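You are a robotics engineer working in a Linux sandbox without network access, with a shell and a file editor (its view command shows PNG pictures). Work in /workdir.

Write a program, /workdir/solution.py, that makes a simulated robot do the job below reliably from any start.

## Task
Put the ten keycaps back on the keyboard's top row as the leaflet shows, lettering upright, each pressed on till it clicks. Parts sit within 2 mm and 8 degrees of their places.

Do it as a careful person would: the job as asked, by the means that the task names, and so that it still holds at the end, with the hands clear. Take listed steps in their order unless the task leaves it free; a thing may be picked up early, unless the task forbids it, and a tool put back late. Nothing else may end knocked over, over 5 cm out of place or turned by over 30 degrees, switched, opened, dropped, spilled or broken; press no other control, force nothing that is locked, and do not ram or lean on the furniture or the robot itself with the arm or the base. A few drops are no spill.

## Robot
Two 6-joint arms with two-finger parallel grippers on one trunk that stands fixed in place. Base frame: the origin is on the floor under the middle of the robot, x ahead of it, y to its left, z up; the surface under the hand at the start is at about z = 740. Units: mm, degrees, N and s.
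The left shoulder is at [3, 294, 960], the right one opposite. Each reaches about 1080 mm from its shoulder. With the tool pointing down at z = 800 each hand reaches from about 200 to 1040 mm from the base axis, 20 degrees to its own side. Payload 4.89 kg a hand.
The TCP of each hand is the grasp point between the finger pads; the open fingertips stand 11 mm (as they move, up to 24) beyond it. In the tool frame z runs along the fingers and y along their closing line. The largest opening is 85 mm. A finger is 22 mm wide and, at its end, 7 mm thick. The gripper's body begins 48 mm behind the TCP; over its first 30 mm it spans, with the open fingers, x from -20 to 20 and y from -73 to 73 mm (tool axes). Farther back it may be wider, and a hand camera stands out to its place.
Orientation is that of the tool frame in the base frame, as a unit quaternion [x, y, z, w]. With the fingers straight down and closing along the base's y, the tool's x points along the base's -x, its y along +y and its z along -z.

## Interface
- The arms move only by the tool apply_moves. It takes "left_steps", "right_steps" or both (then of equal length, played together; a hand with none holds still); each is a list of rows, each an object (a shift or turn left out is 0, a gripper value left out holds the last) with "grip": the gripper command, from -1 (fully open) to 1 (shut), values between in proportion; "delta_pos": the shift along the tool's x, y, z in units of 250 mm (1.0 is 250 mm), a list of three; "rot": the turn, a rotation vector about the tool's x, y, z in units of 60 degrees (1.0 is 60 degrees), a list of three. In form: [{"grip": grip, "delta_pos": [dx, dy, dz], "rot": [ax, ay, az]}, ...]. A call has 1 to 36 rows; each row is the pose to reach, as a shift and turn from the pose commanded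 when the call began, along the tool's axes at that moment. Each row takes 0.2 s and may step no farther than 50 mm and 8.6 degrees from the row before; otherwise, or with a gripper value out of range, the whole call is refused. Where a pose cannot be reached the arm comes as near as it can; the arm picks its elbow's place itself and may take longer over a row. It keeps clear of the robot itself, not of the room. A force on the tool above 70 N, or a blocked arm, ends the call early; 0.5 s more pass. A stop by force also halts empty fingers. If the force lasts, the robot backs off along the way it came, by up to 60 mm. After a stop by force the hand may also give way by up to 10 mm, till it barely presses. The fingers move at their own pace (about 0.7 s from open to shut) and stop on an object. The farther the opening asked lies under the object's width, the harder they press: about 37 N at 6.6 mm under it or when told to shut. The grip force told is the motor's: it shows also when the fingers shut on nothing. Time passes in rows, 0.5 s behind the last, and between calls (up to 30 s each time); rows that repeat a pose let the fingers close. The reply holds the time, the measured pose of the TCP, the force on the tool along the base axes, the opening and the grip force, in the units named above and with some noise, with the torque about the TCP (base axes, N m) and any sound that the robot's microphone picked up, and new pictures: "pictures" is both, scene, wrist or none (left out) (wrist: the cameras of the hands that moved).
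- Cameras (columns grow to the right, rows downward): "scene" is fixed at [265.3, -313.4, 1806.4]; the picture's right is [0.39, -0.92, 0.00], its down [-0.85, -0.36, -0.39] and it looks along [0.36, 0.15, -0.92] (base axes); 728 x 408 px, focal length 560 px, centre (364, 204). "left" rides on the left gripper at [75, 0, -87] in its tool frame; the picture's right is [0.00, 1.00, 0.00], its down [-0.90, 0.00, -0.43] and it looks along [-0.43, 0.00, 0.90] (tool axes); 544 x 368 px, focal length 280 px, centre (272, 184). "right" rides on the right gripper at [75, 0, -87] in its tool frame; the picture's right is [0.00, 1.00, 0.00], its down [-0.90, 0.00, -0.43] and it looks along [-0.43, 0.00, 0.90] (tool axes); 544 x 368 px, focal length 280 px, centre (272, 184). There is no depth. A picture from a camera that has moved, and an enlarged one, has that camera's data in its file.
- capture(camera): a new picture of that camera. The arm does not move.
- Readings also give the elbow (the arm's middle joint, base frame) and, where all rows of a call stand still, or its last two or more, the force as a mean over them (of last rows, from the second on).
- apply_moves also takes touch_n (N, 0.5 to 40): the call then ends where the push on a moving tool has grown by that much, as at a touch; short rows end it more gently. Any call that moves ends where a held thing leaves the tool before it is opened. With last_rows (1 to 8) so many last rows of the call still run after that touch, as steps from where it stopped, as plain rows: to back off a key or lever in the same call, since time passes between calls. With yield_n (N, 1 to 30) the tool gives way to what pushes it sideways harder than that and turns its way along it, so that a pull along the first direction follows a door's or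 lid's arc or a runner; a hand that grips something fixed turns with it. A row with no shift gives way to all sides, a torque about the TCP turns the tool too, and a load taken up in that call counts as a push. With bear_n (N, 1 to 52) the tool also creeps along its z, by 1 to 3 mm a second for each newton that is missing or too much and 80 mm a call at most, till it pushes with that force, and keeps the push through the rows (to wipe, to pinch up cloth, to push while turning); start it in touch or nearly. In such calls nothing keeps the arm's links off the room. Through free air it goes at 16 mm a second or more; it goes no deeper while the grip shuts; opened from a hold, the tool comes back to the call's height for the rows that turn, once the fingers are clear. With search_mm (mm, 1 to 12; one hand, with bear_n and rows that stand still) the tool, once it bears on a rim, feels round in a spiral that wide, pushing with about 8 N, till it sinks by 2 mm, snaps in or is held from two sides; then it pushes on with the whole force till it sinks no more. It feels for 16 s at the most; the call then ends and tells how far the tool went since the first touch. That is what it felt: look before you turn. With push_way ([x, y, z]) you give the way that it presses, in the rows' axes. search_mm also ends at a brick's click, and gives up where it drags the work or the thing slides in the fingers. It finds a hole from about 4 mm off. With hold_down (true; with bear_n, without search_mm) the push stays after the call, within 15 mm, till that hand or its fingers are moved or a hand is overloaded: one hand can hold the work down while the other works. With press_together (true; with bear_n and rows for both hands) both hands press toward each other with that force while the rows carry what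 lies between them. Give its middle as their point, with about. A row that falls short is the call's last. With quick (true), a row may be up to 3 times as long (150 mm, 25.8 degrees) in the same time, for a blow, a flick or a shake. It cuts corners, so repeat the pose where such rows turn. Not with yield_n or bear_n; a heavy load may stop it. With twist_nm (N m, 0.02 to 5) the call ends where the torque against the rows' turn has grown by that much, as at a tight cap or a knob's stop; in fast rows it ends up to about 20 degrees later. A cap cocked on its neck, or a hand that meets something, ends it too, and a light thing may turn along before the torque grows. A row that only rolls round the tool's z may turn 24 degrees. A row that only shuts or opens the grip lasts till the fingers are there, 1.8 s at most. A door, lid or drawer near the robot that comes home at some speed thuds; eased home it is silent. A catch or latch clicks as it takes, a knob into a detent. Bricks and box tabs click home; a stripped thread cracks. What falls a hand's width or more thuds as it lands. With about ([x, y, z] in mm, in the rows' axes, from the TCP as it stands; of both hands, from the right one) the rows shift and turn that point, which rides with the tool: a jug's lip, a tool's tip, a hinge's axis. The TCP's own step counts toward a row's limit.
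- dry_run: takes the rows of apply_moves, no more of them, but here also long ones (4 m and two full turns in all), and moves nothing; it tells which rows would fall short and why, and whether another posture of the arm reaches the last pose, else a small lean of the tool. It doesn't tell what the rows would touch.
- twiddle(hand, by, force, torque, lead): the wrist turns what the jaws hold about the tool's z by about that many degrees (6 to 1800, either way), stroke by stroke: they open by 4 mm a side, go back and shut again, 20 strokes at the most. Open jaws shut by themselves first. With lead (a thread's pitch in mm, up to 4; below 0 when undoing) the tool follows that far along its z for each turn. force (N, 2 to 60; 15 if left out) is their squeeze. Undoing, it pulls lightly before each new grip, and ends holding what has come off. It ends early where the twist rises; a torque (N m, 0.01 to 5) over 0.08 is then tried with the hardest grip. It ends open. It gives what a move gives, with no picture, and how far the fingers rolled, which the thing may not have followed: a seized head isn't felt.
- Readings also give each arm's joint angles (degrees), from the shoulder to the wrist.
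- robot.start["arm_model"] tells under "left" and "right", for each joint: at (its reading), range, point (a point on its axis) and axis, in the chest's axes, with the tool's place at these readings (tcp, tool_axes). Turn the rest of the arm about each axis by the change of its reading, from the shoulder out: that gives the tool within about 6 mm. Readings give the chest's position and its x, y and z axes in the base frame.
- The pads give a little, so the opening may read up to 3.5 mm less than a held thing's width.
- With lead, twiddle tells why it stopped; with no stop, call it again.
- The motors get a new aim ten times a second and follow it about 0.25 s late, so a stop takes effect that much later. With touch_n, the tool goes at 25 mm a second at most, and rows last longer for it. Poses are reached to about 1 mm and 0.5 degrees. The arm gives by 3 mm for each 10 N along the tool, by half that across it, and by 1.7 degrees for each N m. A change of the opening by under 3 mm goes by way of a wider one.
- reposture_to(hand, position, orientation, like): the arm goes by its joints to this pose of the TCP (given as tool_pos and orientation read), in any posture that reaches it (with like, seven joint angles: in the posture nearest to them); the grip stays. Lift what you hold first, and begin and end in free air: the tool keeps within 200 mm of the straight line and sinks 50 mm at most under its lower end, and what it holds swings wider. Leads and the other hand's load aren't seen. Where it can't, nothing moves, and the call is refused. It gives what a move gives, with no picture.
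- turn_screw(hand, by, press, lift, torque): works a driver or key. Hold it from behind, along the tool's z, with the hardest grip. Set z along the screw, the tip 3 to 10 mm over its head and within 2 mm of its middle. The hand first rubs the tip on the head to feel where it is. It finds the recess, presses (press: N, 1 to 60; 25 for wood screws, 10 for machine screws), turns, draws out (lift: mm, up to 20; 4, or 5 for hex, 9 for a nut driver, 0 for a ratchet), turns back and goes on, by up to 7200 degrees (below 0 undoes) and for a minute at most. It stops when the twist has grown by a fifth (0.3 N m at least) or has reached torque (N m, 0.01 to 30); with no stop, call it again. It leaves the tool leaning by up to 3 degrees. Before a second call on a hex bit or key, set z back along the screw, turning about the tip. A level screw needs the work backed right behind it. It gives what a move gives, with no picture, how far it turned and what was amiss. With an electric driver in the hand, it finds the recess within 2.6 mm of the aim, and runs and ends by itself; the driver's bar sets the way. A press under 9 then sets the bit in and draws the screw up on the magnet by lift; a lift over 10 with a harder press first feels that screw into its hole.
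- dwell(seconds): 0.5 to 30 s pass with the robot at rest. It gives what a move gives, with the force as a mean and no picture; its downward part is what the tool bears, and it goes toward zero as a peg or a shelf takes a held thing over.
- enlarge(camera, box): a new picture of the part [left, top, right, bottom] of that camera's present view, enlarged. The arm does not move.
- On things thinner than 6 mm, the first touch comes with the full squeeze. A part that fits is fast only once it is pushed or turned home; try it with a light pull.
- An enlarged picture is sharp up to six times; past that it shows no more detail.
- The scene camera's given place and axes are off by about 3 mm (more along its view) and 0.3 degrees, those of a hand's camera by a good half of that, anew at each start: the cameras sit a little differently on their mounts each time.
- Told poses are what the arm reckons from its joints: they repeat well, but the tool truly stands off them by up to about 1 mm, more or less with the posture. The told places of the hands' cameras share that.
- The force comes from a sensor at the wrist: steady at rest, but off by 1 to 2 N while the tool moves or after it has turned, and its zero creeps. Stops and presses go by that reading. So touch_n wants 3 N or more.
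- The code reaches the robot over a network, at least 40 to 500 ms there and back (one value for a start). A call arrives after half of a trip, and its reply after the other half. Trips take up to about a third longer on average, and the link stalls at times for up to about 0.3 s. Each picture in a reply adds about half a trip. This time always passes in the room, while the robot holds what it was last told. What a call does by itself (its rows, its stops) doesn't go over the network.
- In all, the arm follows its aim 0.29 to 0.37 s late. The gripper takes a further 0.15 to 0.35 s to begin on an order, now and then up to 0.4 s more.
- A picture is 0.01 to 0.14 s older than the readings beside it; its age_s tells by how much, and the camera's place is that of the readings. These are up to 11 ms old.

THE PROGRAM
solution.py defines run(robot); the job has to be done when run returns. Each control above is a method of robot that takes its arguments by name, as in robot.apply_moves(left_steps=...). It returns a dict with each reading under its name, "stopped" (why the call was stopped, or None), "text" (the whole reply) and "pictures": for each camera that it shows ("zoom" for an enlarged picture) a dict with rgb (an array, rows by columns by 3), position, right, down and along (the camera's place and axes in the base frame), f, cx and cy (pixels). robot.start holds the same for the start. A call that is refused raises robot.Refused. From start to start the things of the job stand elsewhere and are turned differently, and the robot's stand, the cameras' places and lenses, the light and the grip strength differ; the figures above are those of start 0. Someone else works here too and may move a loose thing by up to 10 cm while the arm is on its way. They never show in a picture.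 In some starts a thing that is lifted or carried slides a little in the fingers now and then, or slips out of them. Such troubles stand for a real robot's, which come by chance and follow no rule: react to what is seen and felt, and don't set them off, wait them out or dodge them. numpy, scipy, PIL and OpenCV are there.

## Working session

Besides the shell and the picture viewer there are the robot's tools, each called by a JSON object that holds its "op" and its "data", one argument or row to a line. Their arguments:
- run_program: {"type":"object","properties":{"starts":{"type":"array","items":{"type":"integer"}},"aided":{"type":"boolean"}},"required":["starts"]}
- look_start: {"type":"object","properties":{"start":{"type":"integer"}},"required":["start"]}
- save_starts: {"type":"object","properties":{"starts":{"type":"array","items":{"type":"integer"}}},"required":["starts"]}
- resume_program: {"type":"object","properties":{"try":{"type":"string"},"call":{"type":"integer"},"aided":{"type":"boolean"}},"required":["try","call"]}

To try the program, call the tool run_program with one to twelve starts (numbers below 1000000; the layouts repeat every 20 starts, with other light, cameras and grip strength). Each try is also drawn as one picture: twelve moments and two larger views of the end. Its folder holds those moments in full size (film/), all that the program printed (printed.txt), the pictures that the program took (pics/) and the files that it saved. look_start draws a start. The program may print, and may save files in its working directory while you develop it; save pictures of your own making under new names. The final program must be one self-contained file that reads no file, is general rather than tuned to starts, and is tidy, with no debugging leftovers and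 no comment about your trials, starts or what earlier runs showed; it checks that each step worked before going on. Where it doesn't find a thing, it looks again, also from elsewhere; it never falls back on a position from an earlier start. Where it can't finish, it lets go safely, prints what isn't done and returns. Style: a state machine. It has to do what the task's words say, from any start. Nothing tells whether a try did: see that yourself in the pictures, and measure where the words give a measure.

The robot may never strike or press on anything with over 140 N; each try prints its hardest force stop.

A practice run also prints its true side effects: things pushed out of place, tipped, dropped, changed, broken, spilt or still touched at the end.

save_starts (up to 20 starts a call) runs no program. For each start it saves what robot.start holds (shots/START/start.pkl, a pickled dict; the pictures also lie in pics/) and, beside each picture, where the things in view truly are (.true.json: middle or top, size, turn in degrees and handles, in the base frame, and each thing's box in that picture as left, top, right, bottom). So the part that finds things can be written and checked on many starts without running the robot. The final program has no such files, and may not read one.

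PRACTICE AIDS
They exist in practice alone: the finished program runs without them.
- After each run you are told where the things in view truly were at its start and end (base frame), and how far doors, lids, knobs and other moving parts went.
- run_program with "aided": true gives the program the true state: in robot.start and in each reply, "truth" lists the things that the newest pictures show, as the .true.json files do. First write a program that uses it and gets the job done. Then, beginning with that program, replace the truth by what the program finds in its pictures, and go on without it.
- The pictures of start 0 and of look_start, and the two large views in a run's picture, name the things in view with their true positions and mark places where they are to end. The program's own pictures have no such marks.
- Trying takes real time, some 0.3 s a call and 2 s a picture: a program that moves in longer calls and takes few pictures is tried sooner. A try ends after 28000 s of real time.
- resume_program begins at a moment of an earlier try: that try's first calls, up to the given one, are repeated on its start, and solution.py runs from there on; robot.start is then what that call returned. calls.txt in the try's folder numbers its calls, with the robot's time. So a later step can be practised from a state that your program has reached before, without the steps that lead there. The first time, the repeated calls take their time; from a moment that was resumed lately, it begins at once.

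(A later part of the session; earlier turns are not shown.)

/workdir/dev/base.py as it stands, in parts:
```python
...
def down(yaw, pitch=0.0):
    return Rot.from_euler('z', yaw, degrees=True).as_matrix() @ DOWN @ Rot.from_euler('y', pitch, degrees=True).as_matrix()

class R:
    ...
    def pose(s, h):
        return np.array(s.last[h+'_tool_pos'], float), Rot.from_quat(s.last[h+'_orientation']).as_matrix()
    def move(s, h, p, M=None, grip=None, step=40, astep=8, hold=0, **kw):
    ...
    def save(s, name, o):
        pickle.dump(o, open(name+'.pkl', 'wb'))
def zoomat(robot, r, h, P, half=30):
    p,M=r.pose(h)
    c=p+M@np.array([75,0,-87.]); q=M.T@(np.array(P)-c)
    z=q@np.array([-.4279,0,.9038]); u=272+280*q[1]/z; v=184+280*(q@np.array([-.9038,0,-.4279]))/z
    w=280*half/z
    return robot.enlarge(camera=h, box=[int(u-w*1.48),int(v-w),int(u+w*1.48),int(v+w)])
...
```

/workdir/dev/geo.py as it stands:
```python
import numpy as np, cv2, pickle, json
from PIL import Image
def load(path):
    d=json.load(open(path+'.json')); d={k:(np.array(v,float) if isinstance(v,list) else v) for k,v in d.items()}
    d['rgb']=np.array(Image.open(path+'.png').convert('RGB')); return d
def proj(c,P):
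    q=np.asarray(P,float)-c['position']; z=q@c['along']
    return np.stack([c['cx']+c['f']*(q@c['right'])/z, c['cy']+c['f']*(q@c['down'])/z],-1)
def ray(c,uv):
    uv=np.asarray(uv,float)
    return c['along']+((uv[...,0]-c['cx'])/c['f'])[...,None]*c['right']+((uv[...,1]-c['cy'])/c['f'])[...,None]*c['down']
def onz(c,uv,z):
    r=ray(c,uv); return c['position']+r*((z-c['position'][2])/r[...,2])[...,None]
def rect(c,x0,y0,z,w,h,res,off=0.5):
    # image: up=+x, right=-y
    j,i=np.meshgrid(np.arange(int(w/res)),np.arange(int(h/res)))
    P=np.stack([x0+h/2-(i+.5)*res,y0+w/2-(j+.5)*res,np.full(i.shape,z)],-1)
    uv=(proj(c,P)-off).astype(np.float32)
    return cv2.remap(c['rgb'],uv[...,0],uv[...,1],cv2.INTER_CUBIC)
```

View /workdir/v/a.png

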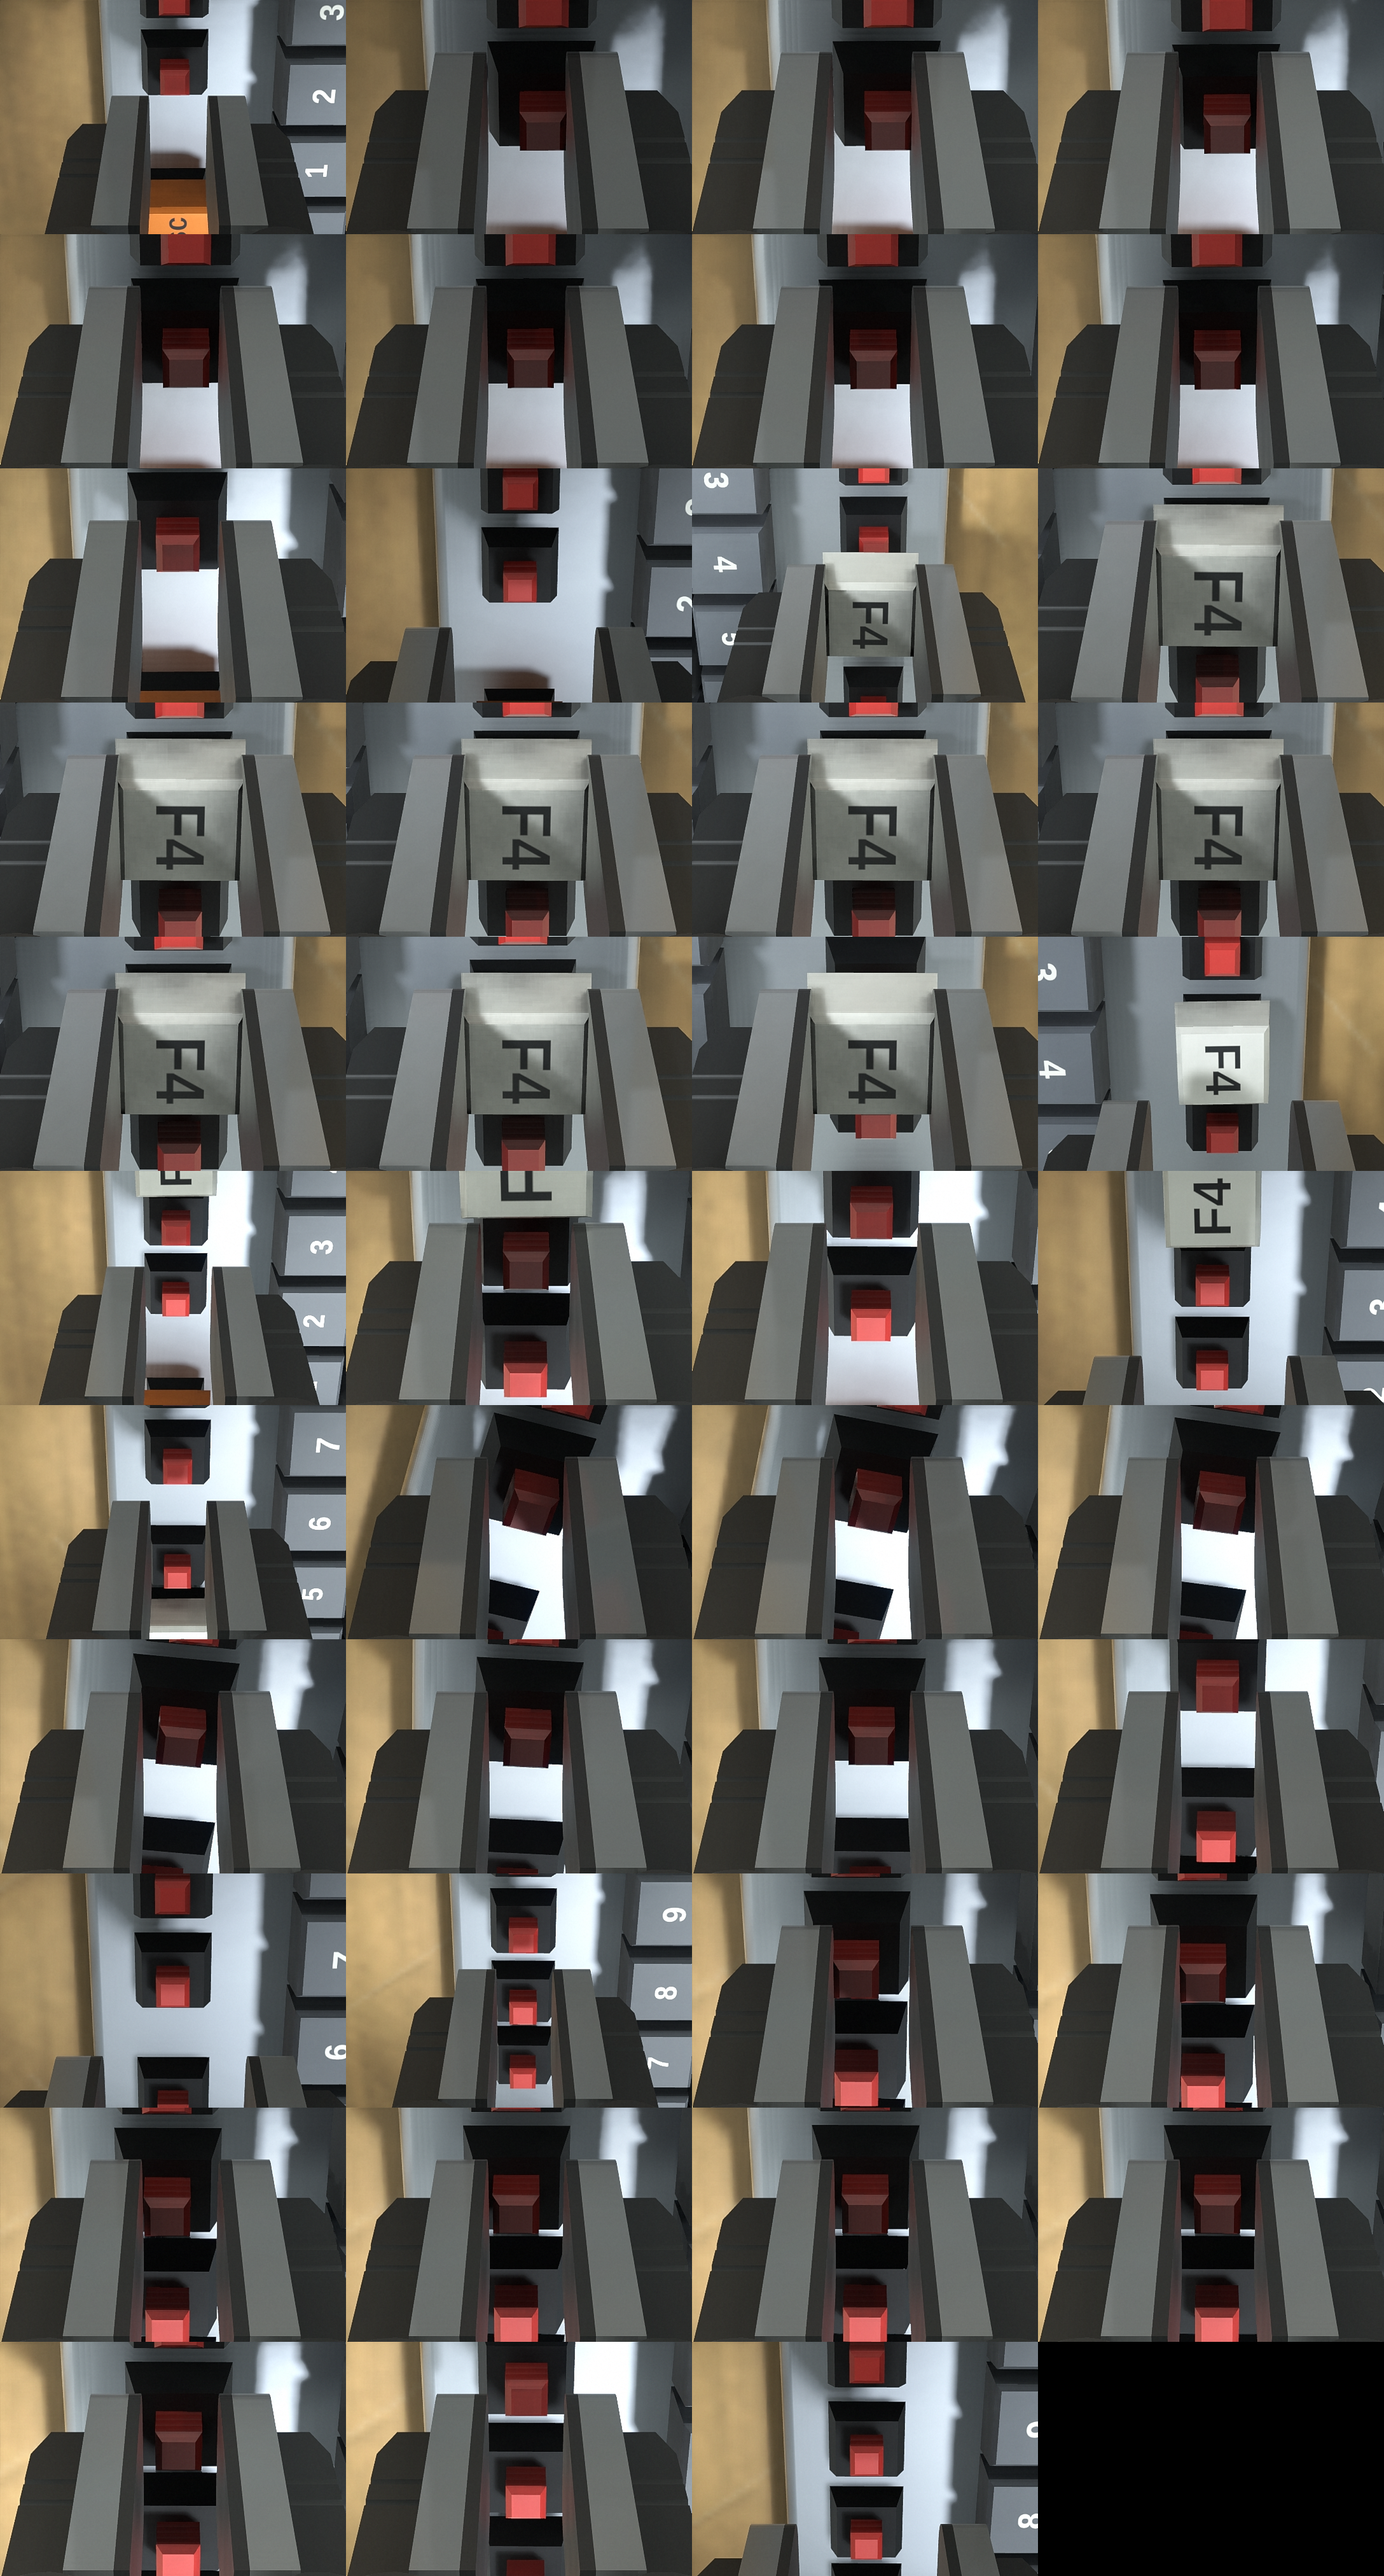

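```bash
cd /workdir; cat > dev/truth.py <<'EOF'
import json,numpy as np
N='one two three four five six seven eight nine ten'.split()
def truth(s):
    t={}
    for c in ['scene','left','right']:
        for x in json.load(open(f'/workdir/shots/{s%20}/pics/000_{c}.true.json'))['things']: t[x['name']]=x
    return t
def caps(t): return {i+1:t[f'function {n} keycap'] for i,n in enumerate(N)}
EOF
python3 -c "
import sys; sys.path.insert(0,'dev')
from truth import *
from geo import *
def rot(a): a=np.radians(a); return np.array([[np.cos(a),-np.sin(a)],[np.sin(a),np.cos(a)]])
def sd(P,o):
    q=np.abs((P-np.array(o['centre'][:2]))@rot(o['yaw']))-np.array(o['size'][:2])/2
    return np.linalg.norm(np.maximum(q,0),axis=-1)+np.minimum(q.max(-1),0)
g=np.array([(a,s*b) for a in np.linspace(-11,11,12) for b in np.linspace(9,18.5,6) for s in (-1,1)])
for s in range(20):
    t=truth(s); kb=np.array(t['metal keyboard']['centre']); cs=caps(t)
    L=t.get('leaflet'); print('==',s,'kb',kb[:2],'leaflet',(np.array(L['centre'])-kb)[:2],L['yaw'],'mug',(np.array(t['latte mug']['centre'])-kb)[:2] if 'latte mug' in t else None)
    for i,c in cs.items():
        out=[]
        for ax in (0,90):
            P=g@rot(c['yaw']+ax).T+c['centre'][:2]; best=(99,'')
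            for n,o in t.items():
                if o is c: continue
                d=sd(P,o)
                if 'tray' in n and c['centre'][2]>747 and d.min()<0: d=-d-3
                best=min(best,(round(float(d.min()),1),n))
            out.append(best)
        p=np.array(c['centre'][:2]); sl=kb[:2]+[52.4,95.25-19.05*(i-1)-9.525*((i-1)//4)]
        reach=[(int(np.linalg.norm(p-b)),int(np.linalg.norm(sl-b))) for b in ([60,420],[60,-420])]
        ok=[max(r)<905 for r in reach]; dl=sd(p,L)
        if out[0][0]<6 or not any(ok) or dl<70: print('   F%d'%i,c['centre'],out,reach,'HANDOVER' if not any(ok) else '','leaflet %.0f'%dl if dl<70 else '', ((p-L['centre'][:2])@rot(L['yaw'])).round() if dl<70 else '')
c=load('shots/7/pics/000_scene')
for uv in [(78,50),(590,52),(697,405),(25,405)]: print(onz(c,uv,740)-[630,-65,0])
c=load('shots/15/pics/000_scene')
for uv in [(660,380),(0,390),(587,33)]: print(onz(c,uv,740)-[580,-65,0])
"
```

```text
== 0 kb [ 680. -115.] leaflet [251. -16.] -90.0 mug [ 310. -410.]
   F3 [797.0, -360.0, 745.0] [(10.9, 'function five keycap'), (10.7, 'function five keycap')] [(1073, 824), (739, 763)]  leaflet 42 [ 229. -134.]
   F4 [800.0, -11.0, 745.0] [(14.2, 'leaflet'), (20.2, 'leaflet')] [(856, 836), (845, 754)]  leaflet 34 [-120. -131.]
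   F5 [785.0, -319.0, 745.0] [(13.0, 'function three keycap'), (9.0, 'function three keycap')] [(1035, 853), (732, 742)]  leaflet 50 [ 188. -146.]
   F7 [709.0, 95.0, 745.0] [(-3.4, 'black keycap tray'), (2.7, 'black keycap tray')] [(725, 877), (828, 727)]   
   F10 [821.0, 123.0, 745.0] [(32.8, 'leaflet'), (25.5, 'leaflet')] [(816, 921), (934, 704)] HANDOVER leaflet 46 [-254. -110.]
== 1 kb [580.  35.] leaflet [279. -16.] -87.0 mug None
   F4 [697.0, -25.0, 745.0] [(26.2, 'metal keyboard'), (31.3, 'metal keyboard')] [(777, 669), (749, 755)]  leaflet 68 [  35. -164.]
   F6 [509.0, 414.0, 749.0] [(-0.3, 'black keycap tray'), (-1.9, 'black keycap tray')] [(449, 695), (947, 725)]   
   F9 [698.0, 77.0, 745.0] [(29.6, 'metal keyboard'), (26.5, 'metal keyboard')] [(724, 735), (808, 686)]  leaflet 61 [ -66. -158.]
   F10 [742.0, 272.0, 745.0] [(39.0, 'leaflet'), (30.8, 'leaflet')] [(697, 747), (971, 676)]  leaflet 49 [-259. -104.]
== 2 kb [ 630. -115.] leaflet [256.  20.] -91.0 mug None
   F4 [738.0, -203.0, 745.0] [(18.0, 'metal keyboard'), (24.2, 'metal keyboard')] [(920, 796), (711, 710)]  leaflet 50 [ 111. -146.]
   F5 [835.0, -356.0, 745.0] [(34.7, 'leaflet'), (30.6, 'leaflet')] [(1096, 814), (777, 697)]  leaflet 52 [262. -46.]
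   F7 [737.0, -40.0, 745.0] [(15.5, 'metal keyboard'), (18.6, 'metal keyboard')] [(818, 839), (776, 681)]  leaflet 53 [ -52. -150.]
   F8 [730.0, -328.0, 745.0] [(28.3, 'grey keycap tray'), (28.9, 'grey keycap tray')] [(1004, 852), (676, 673)]  leaflet 61 [ 236. -152.]
   F9 [745.0, -103.0, 745.0] [(24.7, 'leaflet'), (22.9, 'leaflet')] [(861, 872), (754, 663)]  leaflet 44 [  10. -141.]
== 3 kb [630. -65.] leaflet [261.  83.] -95.0 mug None
   F7 [452.0, 204.0, 749.0] [(-4.1, 'black keycap tray'), (-4.0, 'black keycap tray')] [(447, 806), (736, 702)]   Traceback (most recent call last):
  File "<string>", line 12, in <module>
    L=t.get('leaflet'); print('==',s,'kb',kb[:2],'leaflet',(np.array(L['centre'])-kb)[:2],L['yaw'],'mug',(np.array(t['latte mug']['centre'])-kb)[:2] if 'latte mug' in t else None)
                                                                     ~^^^^^^^^^^
TypeError: 'NoneType' object is not subscriptable
```

```bash
cd /workdir; python3 -c "
import sys; sys.path.insert(0,'dev')
from truth import *
from geo import *
def rot(a): a=np.radians(a); return np.array([[np.cos(a),-np.sin(a)],[np.sin(a),np.cos(a)]])
def sd(P,o):
    q=np.abs((P-np.array(o['centre'][:2]))@rot(o['yaw']))-np.array(o['size'][:2])/2
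    return np.linalg.norm(np.maximum(q,0),axis=-1)+np.minimum(q.max(-1),0)
g=np.array([(a,s*b) for a in np.linspace(-11,11,12) for b in np.linspace(9,18.5,6) for s in (-1,1)])
for s in range(20):
    t=truth(s); kb=np.array(t['metal keyboard']['centre']); cs=caps(t)
    L=t.get('leaflet'); print('==',s,'kb',kb[:2],'leaflet',((np.array(L['centre'])-kb)[:2],L['yaw']) if L else None)
    for i,c in cs.items():
        out=[]
        for ax in (0,90):
            P=g@rot(c['yaw']+ax).T+c['centre'][:2]; best=(99,'')
            for n,o in t.items():
                if o is c: continue
                d=sd(P,o)
                if 'tray' in n and c['centre'][2]>747 and d.min()<0: d=-d-3
                best=min(best,(round(float(d.min()),1),n))
            out.append(best)
        p=np.array(c['centre'][:2]); sl=kb[:2]+[52.4,95.25-19.05*(i-1)-9.525*((i-1)//4)]
        reach=[(int(np.linalg.norm(p-b)),int(np.linalg.norm(sl-b))) for b in ([60,420],[60,-420])]
        ok=[max(r)<905 for r in reach]; dl=sd(p,L) if L else 99
        if out[0][0]<6 or not any(ok) or dl<40: print('   F%d'%i,c['centre'],out,reach,'HANDOVER' if not any(ok) else '','leaflet %.0f'%dl if dl<70 else '', ((p-L['centre'][:2])@rot(L['yaw'])).round() if dl<70 else '')
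c=load('shots/7/pics/000_scene')
for uv in [(78,50),(590,52),(697,405),(25,405)]: print(onz(c,uv,740)-[630,-65,0])
c=load('shots/15/pics/000_scene')
for uv in [(660,380),(0,390),(587,33)]: print(onz(c,uv,740)-[580,-65,0])
"; python3 - <<'EOF'
import sys; sys.path.insert(0,'/workdir/dev')
from geo import *
from truth import *
# leaflet top rows in all layouts
from PIL import Image
im=Image.new('RGB',(1400,5*300))
for s in range(20):
    a=Image.open(f'/workdir/shots/{s}/pics/000_scene.png')
    box={0:(300,0,540,100),1:(90,0,330,100),2:(90,80,330,200),3:(110,90,350,190),4:(430,0,700,200),5:(10,90,250,190),6:(120,80,360,180),7:(280,0,520,100),8:(140,0,400,100),9:(380,0,620,130),10:(220,0,460,100),11:(280,0,530,100),12:(90,60,330,180),13:(180,80,420,180),14:(0,70,240,190),15:(170,0,410,100),16:(150,90,390,190),17:(130,70,370,170),18:(30,80,270,220),19:(190,0,430,100)}[s]
    a=a.crop(box); k=350/a.width; a=a.resize((350,int(a.height*k)),Image.LANCZOS)
    im.paste(a,((s%4)*350,(s//4)*300))
im.save('/workdir/v/a.png')
EOF
```

```text
== 0 kb [ 680. -115.] leaflet (array([251., -16.]), -90.0)
   F4 [800.0, -11.0, 745.0] [(14.2, 'leaflet'), (20.2, 'leaflet')] [(856, 836), (845, 754)]  leaflet 34 [-120. -131.]
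   F7 [709.0, 95.0, 745.0] [(-3.4, 'black keycap tray'), (2.7, 'black keycap tray')] [(725, 877), (828, 727)]   
   F10 [821.0, 123.0, 745.0] [(32.8, 'leaflet'), (25.5, 'leaflet')] [(816, 921), (934, 704)] HANDOVER leaflet 46 [-254. -110.]
== 1 kb [580.  35.] leaflet (array([279., -16.]), -87.0)
   F6 [509.0, 414.0, 749.0] [(-0.3, 'black keycap tray'), (-1.9, 'black keycap tray')] [(449, 695), (947, 725)]   
== 2 kb [ 630. -115.] leaflet (array([256.,  20.]), -91.0)
== 3 kb [630. -65.] leaflet (array([261.,  83.]), -95.0)
   F7 [452.0, 204.0, 749.0] [(-4.1, 'black keycap tray'), (-4.0, 'black keycap tray')] [(447, 806), (736, 702)]   
== 4 kb [630. -15.] leaflet None
== 5 kb [630. -65.] leaflet None
   F10 [728.0, 190.0, 749.0] [(-1.3, 'black keycap tray'), (-6.0, 'black keycap tray')] [(706, 850), (904, 674)]   
== 6 kb [630.  35.] leaflet None
   F9 [698.0, -145.0, 745.0] [(-3.5, 'grey keycap tray'), (0.2, 'grey keycap tray')] [(852, 774), (694, 728)]   
== 7 kb [630. -65.] leaflet (array([264., -99.]), -88.0)
   F3 [807.0, -413.0, 745.0] [(18.9, 'leaflet'), (14.6, 'leaflet')] [(1118, 755), (747, 746)]  leaflet 36 [246. -96.]
== 8 kb [730.  35.] leaflet None
   F4 [702.0, -283.0, 749.0] [(3.8, 'grey keycap tray'), (6.3, 'grey keycap tray')] [(952, 801), (656, 874)]   
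   F10 [583.0, 248.0, 749.0] [(0.7, 'black keycap tray'), (-3.2, 'black keycap tray')] [(550, 867), (848, 807)]   
== 9 kb [580. -15.] leaflet (array([281., -41.]), -92.0)
== 10 kb [680. -15.] leaflet None
== 11 kb [ 730. -115.] leaflet None
   F6 [836.0, 154.0, 749.0] [(0.7, 'black keycap tray'), (-2.0, 'black keycap tray')] [(820, 904), (965, 780)]   
   F10 [680.0, 224.0, 749.0] [(-6.6, 'black keycap tray'), (-5.5, 'black keycap tray')] [(650, 958), (893, 752)]   
== 12 kb [ 630. -115.] leaflet None
   F3 [724.0, -265.0, 745.0] [(5.5, 'metal keyboard'), (13.2, 'metal keyboard')] [(954, 784), (681, 720)]   
== 13 kb [580. -15.] leaflet None
   F9 [642.0, -219.0, 749.0] [(-9.8, 'grey keycap tray'), (-2.4, 'grey keycap tray')] [(864, 767), (615, 660)]   
== 14 kb [630. -65.] leaflet (array([245.,  89.]), -95.0)
   F6 [602.0, 315.0, 749.0] [(3.4, 'black keycap tray'), (2.3, 'black keycap tray')] [(552, 794), (913, 711)]   
   F7 [552.0, 254.0, 749.0] [(-8.6, 'black keycap tray'), (-3.7, 'black keycap tray')] [(519, 806), (834, 702)]   
== 15 kb [580. -65.] leaflet (array([267.,  55.]), -93.0)
   F3 [707.0, -164.0, 745.0] [(14.6, 'leaflet'), (20.1, 'leaflet')] [(871, 714), (695, 705)]  leaflet 35 [ 161. -132.]
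   F6 [514.0, 275.0, 749.0] [(0.1, 'black keycap tray'), (-4.0, 'black keycap tray')] [(476, 756), (830, 668)]   
   F9 [710.0, -104.0, 745.0] [(16.2, 'leaflet'), (13.0, 'function four keycap')] [(834, 801), (722, 636)]  leaflet 35 [ 101. -132.]
== 16 kb [680. -65.] leaflet (array([272., -25.]), -84.0)
== 17 kb [630. -15.] leaflet (array([263.,  40.]), -90.0)
== 18 kb [580. -65.] leaflet (array([266.,  85.]), -93.0)
   F4 [699.0, -179.0, 745.0] [(19.0, 'leaflet'), (19.1, 'leaflet')] [(875, 726), (682, 694)]  leaflet 40 [ 206. -136.]
== 19 kb [580.  35.] leaflet (array([270.,  45.]), -85.0)
[405.51575627 626.86260441 740.        ]
[ 364.25479362 -555.26993031  740.        ]
[-402.33046647 -625.06059849  740.        ]
[-364.74505098  614.76193564  740.        ]
[-400.22036921 -614.43002614  740.        ]
[-390.60594341  589.99878792  740.        ]
[ 398.6183979  -627.89722701  740.        ]
```

View /workdir/v/a.png

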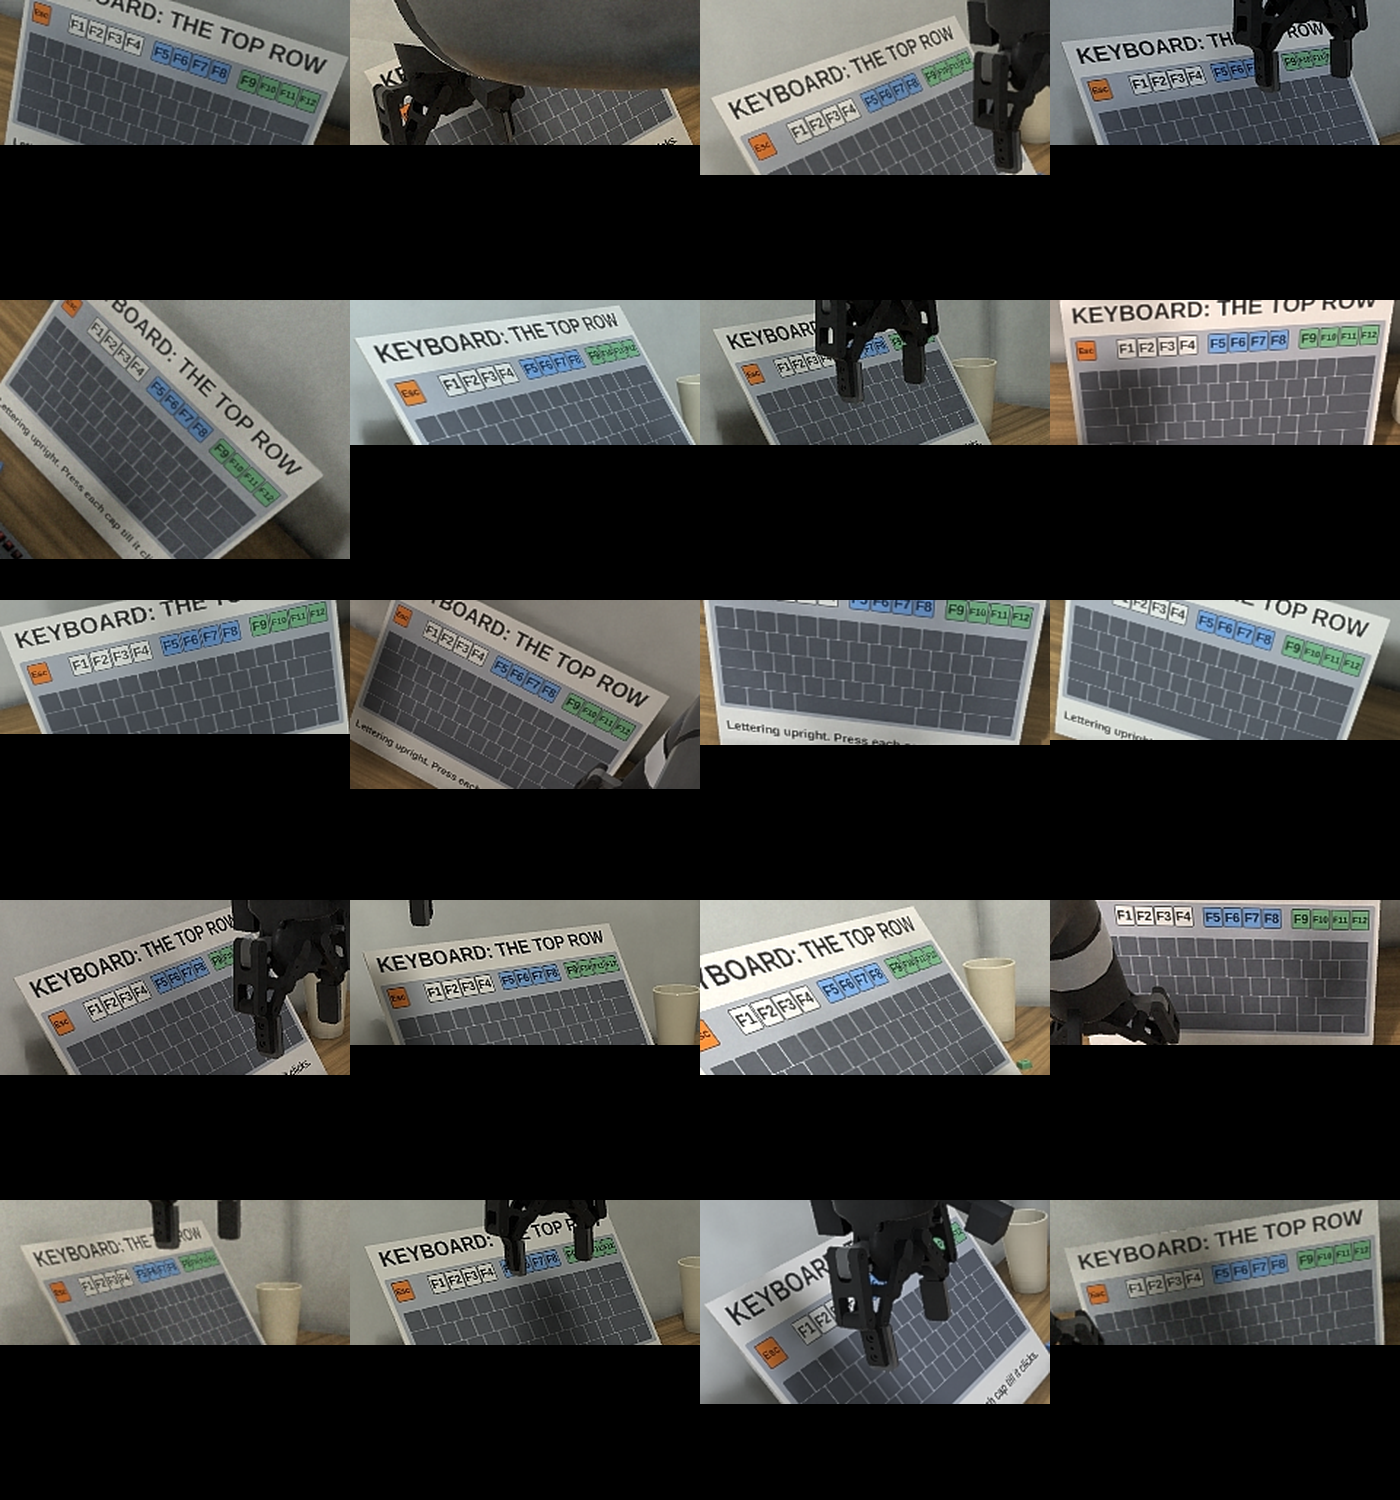

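```bash
cd /workdir; cat dev/base.py > solution.py; cat >> solution.py <<'EOF'
N='one two three four five six seven eight nine ten'.split()
def uvof(r,h,P):
    p,M=r.pose(h)
    c=p+M@np.array([75,0,-87.]); q=M.T@(np.array(P)-c)
    z=q@np.array([-.4279,0,.9038]); return 272+280*q[1]/z, 184+280*(q@np.array([-.9038,0,-.4279]))/z
def z6(robot,r,h,P):
    u,v=uvof(r,h,P); u=int(np.clip(u-45,0,454)); v=int(np.clip(v-30,0,307))
    return robot.enlarge(camera=h, box=[u,v,u+90,v+61])
def run(robot):
    r = R(robot); log=[]
    tr = {t['name']: t for t in robot.start['truth']}
    kb = np.array(tr['metal keyboard']['centre'])
    def keep(kind,h,o,extra=None):
        log.append(dict(kind=kind,hand=h,pic=list(o['pictures'].values())[0],truth=o['truth'],pose=r.pose(h),extra=extra))
    park={'left':[480,480,1010],'right':[480,-480,1010]}
    r.move('left',park['left'],grip=0.3); r.move('right',park['right'],grip=0.3)
    for h,views in [('left',[(390,330),(600,330),(740,330),(740,0),(600,-20),(390,-20)]),('right',[(390,-380),(600,-380),(740,-380)])]:
        for x,y in views:
            r.move(h,[x,y,1010],hold=1); o=robot.capture(camera=h); keep('survey',h,o)
            for t in o['truth']:
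                if t['name'].endswith('keycap'):
                    u,v=uvof(r,h,t['centre'])
                    if 20<u<524 and 10<v<225 and np.random.rand()<0.6: keep('far',h,z6(robot,r,h,t['centre']),t)
        r.move(h,park[h])
    tr = {t['name']: t for t in log[-1]['truth']}
    for h in ['left','right']:
        for n in N:
            t=tr[f'function {n} keycap']; c=np.array(t['centre'])
            if (c[1]>-30)!=(h=='left'): continue
            p=r.cmd[h][0]; r.move(h,[min(p[0],kb[0]+60),p[1],880]); r.move(h,[min(c[0],kb[0]+60),c[1],880])
            r.move(h,[c[0]-10,c[1],800],hold=1)
            o=z6(robot,r,h,c); keep('near',h,o,[x for x in o['truth'] if x['name']==t['name']])
            keep('near2',h,zoomat(robot,r,h,c,40),t)
        p=r.cmd[h][0]; r.move(h,[min(p[0],kb[0]+60),p[1],880])
        for yaw,dy in ([(0,0),(-90,60)] if h=='left' else [(0,0),(90,-60),(0,-120)]):
            r.move(h,[kb[0]+52+(30 if yaw==0 else 0),kb[1]+dy,900 if dy==0 else 815],down(yaw),hold=1)
            keep('kb',h,robot.capture(camera=h))
        if h=='right': keep('f11',h,z6(robot,r,h,kb+[52.4,-124,15]))
        r.move(h,park[h],down(0))
    r.save('log',log)
EOF
```

```text
(no output)
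```

{"op": "run_program", "data": {
  "starts": [1,4,8,11,14,16],
  "aided": true
}}

```text
start 1: the program ran to its end; ended at 112 s after 103 calls; force stops 0; side effects: none; picture: runs/006_start1/film.png
truly, at the start (base frame, mm): function one keycap middle [398.0, 45.0, 745.0], turned 32.0 degrees; function two keycap middle [469.0, 6.0, 745.0], turned -45.0 degrees; function three keycap middle [367.0, 3.0, 745.0], turned -3.0 degrees; function four keycap middle [697.0, -25.0, 745.0], turned 74.0 degrees; function five keycap middle [681.0, -254.0, 745.0], turned -34.0 degrees; function six keycap middle [509.0, 414.0, 749.0], turned -116.0 degrees; function seven keycap middle [477.0, 156.0, 745.0], turned 7.0 degrees; function eight keycap middle [601.0, -209.0, 749.0], turned -115.0 degrees; function nine keycap middle [698.0, 77.0, 745.0], turned 152.0 degrees; function ten keycap middle [742.0, 272.0, 745.0], turned -80.0 degrees; black keycap tray middle [574.0, 356.0, 744.0], turned -86.0 degrees; grey keycap tray middle [542.0, -237.0, 744.0], turned -99.0 degrees; metal keyboard middle [580.0, 35.0, 755.0], turned -90.0 degrees; leaflet middle [859.0, 19.0, 873.0], turned -87.0 degrees; calculator middle [870.0, 455.0, 750.0], turned -78.0 degrees
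truly, at the end (base frame, mm): function one keycap middle [398.0, 45.0, 745.0], turned 32.0 degrees; function two keycap middle [469.0, 6.0, 745.0], turned -45.0 degrees; function three keycap middle [367.0, 3.0, 745.0], turned -3.0 degrees; function four keycap middle [697.0, -25.0, 745.0], turned 74.0 degrees; function five keycap middle [681.0, -254.0, 745.0], turned -34.0 degrees; function six keycap middle [509.0, 414.0, 749.0], turned -116.0 degrees; function seven keycap middle [477.0, 156.0, 745.0], turned 7.0 degrees; function eight keycap middle [601.0, -209.0, 749.0], turned -115.0 degrees; function nine keycap middle [698.0, 77.0, 745.0], turned 152.0 degrees; function ten keycap middle [742.0, 272.0, 745.0], turned -80.0 degrees; black keycap tray middle [574.0, 356.0, 744.0], turned -86.0 degrees; grey keycap tray middle [542.0, -237.0, 744.0], turned -99.0 degrees

start 4: the program ran to its end; ended at 131 s after 105 calls; force stops 0; side effects: none; picture: runs/006_start4/film.png
truly, at the start (base frame, mm): function one keycap middle [457.0, 55.0, 745.0], turned 79.0 degrees; function two keycap middle [735.0, -133.0, 745.0], turned 22.0 degrees; function three keycap middle [487.0, -114.0, 745.0], turned 44.0 degrees; function four keycap middle [504.0, -69.0, 745.0], turned 124.0 degrees; function five keycap middle [761.0, 71.0, 745.0], turned -155.0 degrees; function six keycap middle [663.0, 259.0, 749.0], turned -81.0 degrees; function seven keycap middle [480.0, 142.0, 745.0], turned 52.0 degrees; function eight keycap middle [357.0, -99.0, 745.0], turned 3.0 degrees; function nine keycap middle [683.0, -329.0, 749.0], turned 108.0 degrees; function ten keycap middle [829.0, 265.0, 745.0], turned 101.0 degrees; grey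 keycap tray middle [633.0, -325.0, 744.0], turned -86.0 degrees; black keycap tray middle [598.0, 283.0, 744.0], turned -71.0 degrees; latte mug middle [940.0, -425.0, 807.0], turned -60.0 degrees; metal keyboard middle [630.0, -15.0, 755.0], turned -90.0 degrees
truly, at the end (base frame, mm): function one keycap middle [457.0, 55.0, 745.0], turned 79.0 degrees; function two keycap middle [735.0, -133.0, 745.0], turned 22.0 degrees; function three keycap middle [487.0, -114.0, 745.0], turned 44.0 degrees; function four keycap middle [504.0, -69.0, 745.0], turned 124.0 degrees; function five keycap middle [761.0, 71.0, 745.0], turned -155.0 degrees; function six keycap middle [663.0, 259.0, 749.0], turned -81.0 degrees; function seven keycap middle [480.0, 142.0, 745.0], turned 52.0 degrees; function eight keycap middle [357.0, -99.0, 745.0], turned 3.0 degrees; function nine keycap middle [683.0, -329.0, 749.0], turned 108.0 degrees; function ten keycap middle [829.0, 265.0, 745.0], turned 101.0 degrees; grey keycap tray middle [633.0, -325.0, 744.0], turned -86.0 degrees; black keycap tray middle [598.0, 283.0, 744.0], turned -71.0 degrees

start 8: the program ran to its end; ended at 153 s after 102 calls; force stops 0; side effects: none; picture: runs/006_start8/film.png
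truly, at the start (base frame, mm): function one keycap middle [862.0, 172.0, 745.0], turned -107.0 degrees; function two keycap middle [875.0, -256.0, 745.0], turned 65.0 degrees; function three keycap middle [835.0, -50.0, 745.0], turned 35.0 degrees; function four keycap middle [702.0, -283.0, 749.0], turned 144.0 degrees; function five keycap middle [742.0, -369.0, 745.0], turned 134.0 degrees; function six keycap middle [774.0, 392.0, 745.0], turned 102.0 degrees; function seven keycap middle [817.0, 242.0, 745.0], turned 20.0 degrees; function eight keycap middle [859.0, -159.0, 745.0], turned -54.0 degrees; function nine keycap middle [583.0, 76.0, 745.0], turned -75.0 degrees; function ten keycap middle [583.0, 248.0, 749.0], turned -120.0 degrees; grey keycap tray middle [701.0, -226.0, 744.0], turned -95.0 degrees; black keycap tray middle [635.0, 306.0, 744.0], turned -97.0 degrees; latte mug middle [1040.0, -375.0, 807.0], turned -60.0 degrees; metal keyboard middle [730.0, 35.0, 755.0], turned -90.0 degrees
truly, at the end (base frame, mm): function one keycap middle [862.0, 172.0, 745.0], turned -107.0 degrees; function two keycap middle [875.0, -256.0, 745.0], turned 65.0 degrees; function three keycap middle [835.0, -50.0, 745.0], turned 35.0 degrees; function four keycap middle [647.0, -244.0, 749.0], turned 141.0 degrees; function five keycap middle [742.0, -369.0, 745.0], turned 134.0 degrees; function six keycap middle [774.0, 392.0, 745.0], turned 102.0 degrees; function seven keycap middle [817.0, 242.0, 745.0], turned 20.0 degrees; function eight keycap middle [859.0, -159.0, 745.0], turned -54.0 degrees; function nine keycap middle [583.0, 76.0, 745.0], turned -75.0 degrees; function ten keycap middle [583.0, 248.0, 749.0], turned -120.0 degrees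; black keycap tray middle [635.0, 306.0, 744.0], turned -97.0 degrees; grey keycap tray middle [701.0, -226.0, 744.0], turned -95.0 degrees

start 11: the program crashed; ended at 43 s after 46 calls; force stops 0; side effects: none; picture: runs/006_start11/film.png
truly, at the start (base frame, mm): function one keycap middle [567.0, -30.0, 745.0], turned 109.0 degrees; function two keycap middle [516.0, -230.0, 745.0], turned -23.0 degrees; function three keycap middle [907.0, -464.0, 745.0], turned -29.0 degrees; function four keycap middle [693.0, -376.0, 749.0], turned 149.0 degrees; function five keycap middle [719.0, -508.0, 745.0], turned -72.0 degrees; function six keycap middle [836.0, 154.0, 749.0], turned -133.0 degrees; function seven keycap middle [610.0, 22.0, 745.0], turned 178.0 degrees; function eight keycap middle [847.0, -60.0, 745.0], turned 62.0 degrees; function nine keycap middle [738.0, -557.0, 745.0], turned 149.0 degrees; function ten keycap middle [680.0, 224.0, 749.0], turned -124.0 degrees; grey keycap tray middle [738.0, -382.0, 744.0], turned -92.0 degrees; metal keyboard middle [730.0, -115.0, 755.0], turned -90.0 degrees; black keycap tray middle [763.0, 179.0, 744.0], turned -73.0 degrees
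truly, at the end (base frame, mm): function one keycap middle [567.0, -30.0, 745.0], turned 109.0 degrees; function two keycap middle [516.0, -230.0, 745.0], turned -23.0 degrees; function three keycap middle [907.0, -464.0, 745.0], turned -29.0 degrees; function four keycap middle [693.0, -376.0, 749.0], turned 149.0 degrees; function five keycap middle [719.0, -508.0, 745.0], turned -72.0 degrees; function six keycap middle [836.0, 154.0, 749.0], turned -133.0 degrees; function seven keycap middle [610.0, 22.0, 745.0], turned 178.0 degrees; function eight keycap middle [847.0, -60.0, 745.0], turned 62.0 degrees; function nine keycap middle [738.0, -557.0, 745.0], turned 149.0 degrees; metal keyboard middle [730.0, -115.0, 755.0], turned -90.0 degrees; black keycap tray middle [763.0, 179.0, 744.0], turned -73.0 degrees; grey keycap tray middle [738.0, -382.0, 744.0], turned -92.0 degrees; leaflet middle [988.0, -141.0, 873.0], turned -91.0 degrees
Traceback (most recent call last):
  File "solution.py", line 73, in run
    t=tr[f'function {n} keycap']; c=np.array(t['centre'])
      ~~^^^^^^^^^^^^^^^^^^^^^^^^
KeyError: 'function ten keycap'

start 14: the program ran to its end; ended at 120 s after 100 calls; force stops 0; side effects: none; picture: runs/006_start14/film.png
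truly, at the start (base frame, mm): function one keycap middle [361.0, 38.0, 745.0], turned 77.0 degrees; function two keycap middle [728.0, -75.0, 745.0], turned 51.0 degrees; function three keycap middle [622.0, -500.0, 745.0], turned 100.0 degrees; function four keycap middle [503.0, -190.0, 745.0], turned 77.0 degrees; function five keycap middle [742.0, -238.0, 745.0], turned -16.0 degrees; function six keycap middle [602.0, 315.0, 749.0], turned -70.0 degrees; function seven keycap middle [552.0, 254.0, 749.0], turned 54.0 degrees; function eight keycap middle [392.0, -234.0, 745.0], turned -48.0 degrees; function nine keycap middle [832.0, -320.0, 745.0], turned -130.0 degrees; function ten keycap middle [500.0, -17.0, 745.0], turned 105.0 degrees; grey keycap tray middle [615.0, -337.0, 744.0], turned -90.0 degrees; metal keyboard middle [630.0, -65.0, 755.0], turned -90.0 degrees; black keycap tray middle [623.0, 246.0, 744.0], turned -109.0 degrees; leaflet middle [875.0, 24.0, 873.0], turned -95.0 degrees; latte mug middle [940.0, -475.0, 807.0], turned -60.0 degrees
truly, at the end (base frame, mm): function one keycap middle [361.0, 38.0, 745.0], turned 77.0 degrees; function two keycap middle [728.0, -75.0, 745.0], turned 51.0 degrees; function three keycap middle [622.0, -500.0, 745.0], turned 100.0 degrees; function four keycap middle [503.0, -190.0, 745.0], turned 77.0 degrees; function five keycap middle [742.0, -238.0, 745.0], turned -16.0 degrees; function six keycap middle [602.0, 315.0, 749.0], turned -70.0 degrees; function seven keycap middle [552.0, 254.0, 749.0], turned 54.0 degrees; function eight keycap middle [392.0, -234.0, 745.0], turned -48.0 degrees; function nine keycap middle [832.0, -320.0, 745.0], turned -130.0 degrees; function ten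 keycap middle [500.0, -17.0, 745.0], turned 105.0 degrees; grey keycap tray middle [615.0, -337.0, 744.0], turned -90.0 degrees; black keycap tray middle [623.0, 246.0, 744.0], turned -109.0 degrees

start 16: the program ran to its end; ended at 122 s after 100 calls; force stops 0; side effects: none; picture: runs/006_start16/film.png
truly, at the start (base frame, mm): function one keycap middle [807.0, 368.0, 745.0], turned 167.0 degrees; function two keycap middle [552.0, 20.0, 745.0], turned -172.0 degrees; function three keycap middle [513.0, -20.0, 745.0], turned 86.0 degrees; function four keycap middle [630.0, -313.0, 749.0], turned -87.0 degrees; function five keycap middle [520.0, -201.0, 745.0], turned 61.0 degrees; function six keycap middle [413.0, 35.0, 745.0], turned -121.0 degrees; function seven keycap middle [716.0, 231.0, 749.0], turned 86.0 degrees; function eight keycap middle [799.0, -2.0, 745.0], turned 29.0 degrees; function nine keycap middle [647.0, -464.0, 745.0], turned -173.0 degrees; function ten keycap middle [907.0, 184.0, 745.0], turned -93.0 degrees; black keycap tray middle [671.0, 216.0, 744.0], turned -86.0 degrees; grey keycap tray middle [660.0, -333.0, 744.0], turned -87.0 degrees; metal keyboard middle [680.0, -65.0, 755.0], turned -90.0 degrees; leaflet middle [952.0, -90.0, 873.0], turned -84.0 degrees
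truly, at the end (base frame, mm): function one keycap middle [807.0, 368.0, 745.0], turned 167.0 degrees; function two keycap middle [552.0, 20.0, 745.0], turned -172.0 degrees; function three keycap middle [529.0, -91.0, 745.0], turned 102.0 degrees; function four keycap middle [630.0, -313.0, 749.0], turned -87.0 degrees; function five keycap middle [520.0, -201.0, 745.0], turned 61.0 degrees; function six keycap middle [413.0, 35.0, 745.0], turned -121.0 degrees; function seven keycap middle [716.0, 231.0, 749.0], turned 86.0 degrees; function eight keycap middle [799.0, -2.0, 745.0], turned 29.0 degrees; function nine keycap middle [647.0, -464.0, 745.0], turned -173.0 degrees; function ten keycap middle [907.0, 184.0, 745.0], turned -93.0 degrees; grey keycap tray middle [660.0, -333.0, 744.0], turned -87.0 degrees; black keycap tray middle [671.0, 216.0, 744.0], turned -86.0 degrees
```

```bash
ls /workdir/runs; du -sh /workdir/runs; df -h /workdir
```

```text
002_start7
003_start0
004_start0
005_start0
006_start1
006_start11
006_start14
006_start16
006_start4
006_start8
283M	/workdir/runs
Filesystem      Size  Used Avail Use% Mounted on
/dev/vda        252G  1.7G   80G   3% /
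```

```bash
cd /workdir; cat > dev/data.py <<'EOF'
import pickle,glob,numpy as np
from PIL import Image
def logs(pat='runs/006_*'):
    for f in sorted(glob.glob('/workdir/'+pat+'/log.pkl')): yield f,pickle.load(open(f,'rb'))
def mont(ims,cols,out,scale=1):
    ims=[Image.fromarray(np.ascontiguousarray(i)) if isinstance(i,np.ndarray) else i for i in ims]
    if scale!=1: ims=[i.resize((int(i.width*scale),int(i.height*scale)),Image.LANCZOS) for i in ims]
    w=max(i.width for i in ims); h=max(i.height for i in ims)
    im=Image.new('RGB',(w*cols,h*((len(ims)+cols-1)//cols)))
    for k,i in enumerate(ims): im.paste(i,((k%cols)*w,(k//cols)*h))
    im.save(out)
EOF
python3 -c "
import sys; sys.path.insert(0,'dev')
from data import *
L=dict(logs())
l=L['/workdir/runs/006_start16/log.pkl']
mont([e['pic']['rgb'] for e in l if e['kind'] in('survey','kb')][:12],3,'v/a.png')
mont([e['pic']['rgb'] for l in L.values() for e in l if e['kind']=='far'][::3][:36],6,'v/b.png',0.5)
"
```

```text
(no output)
```

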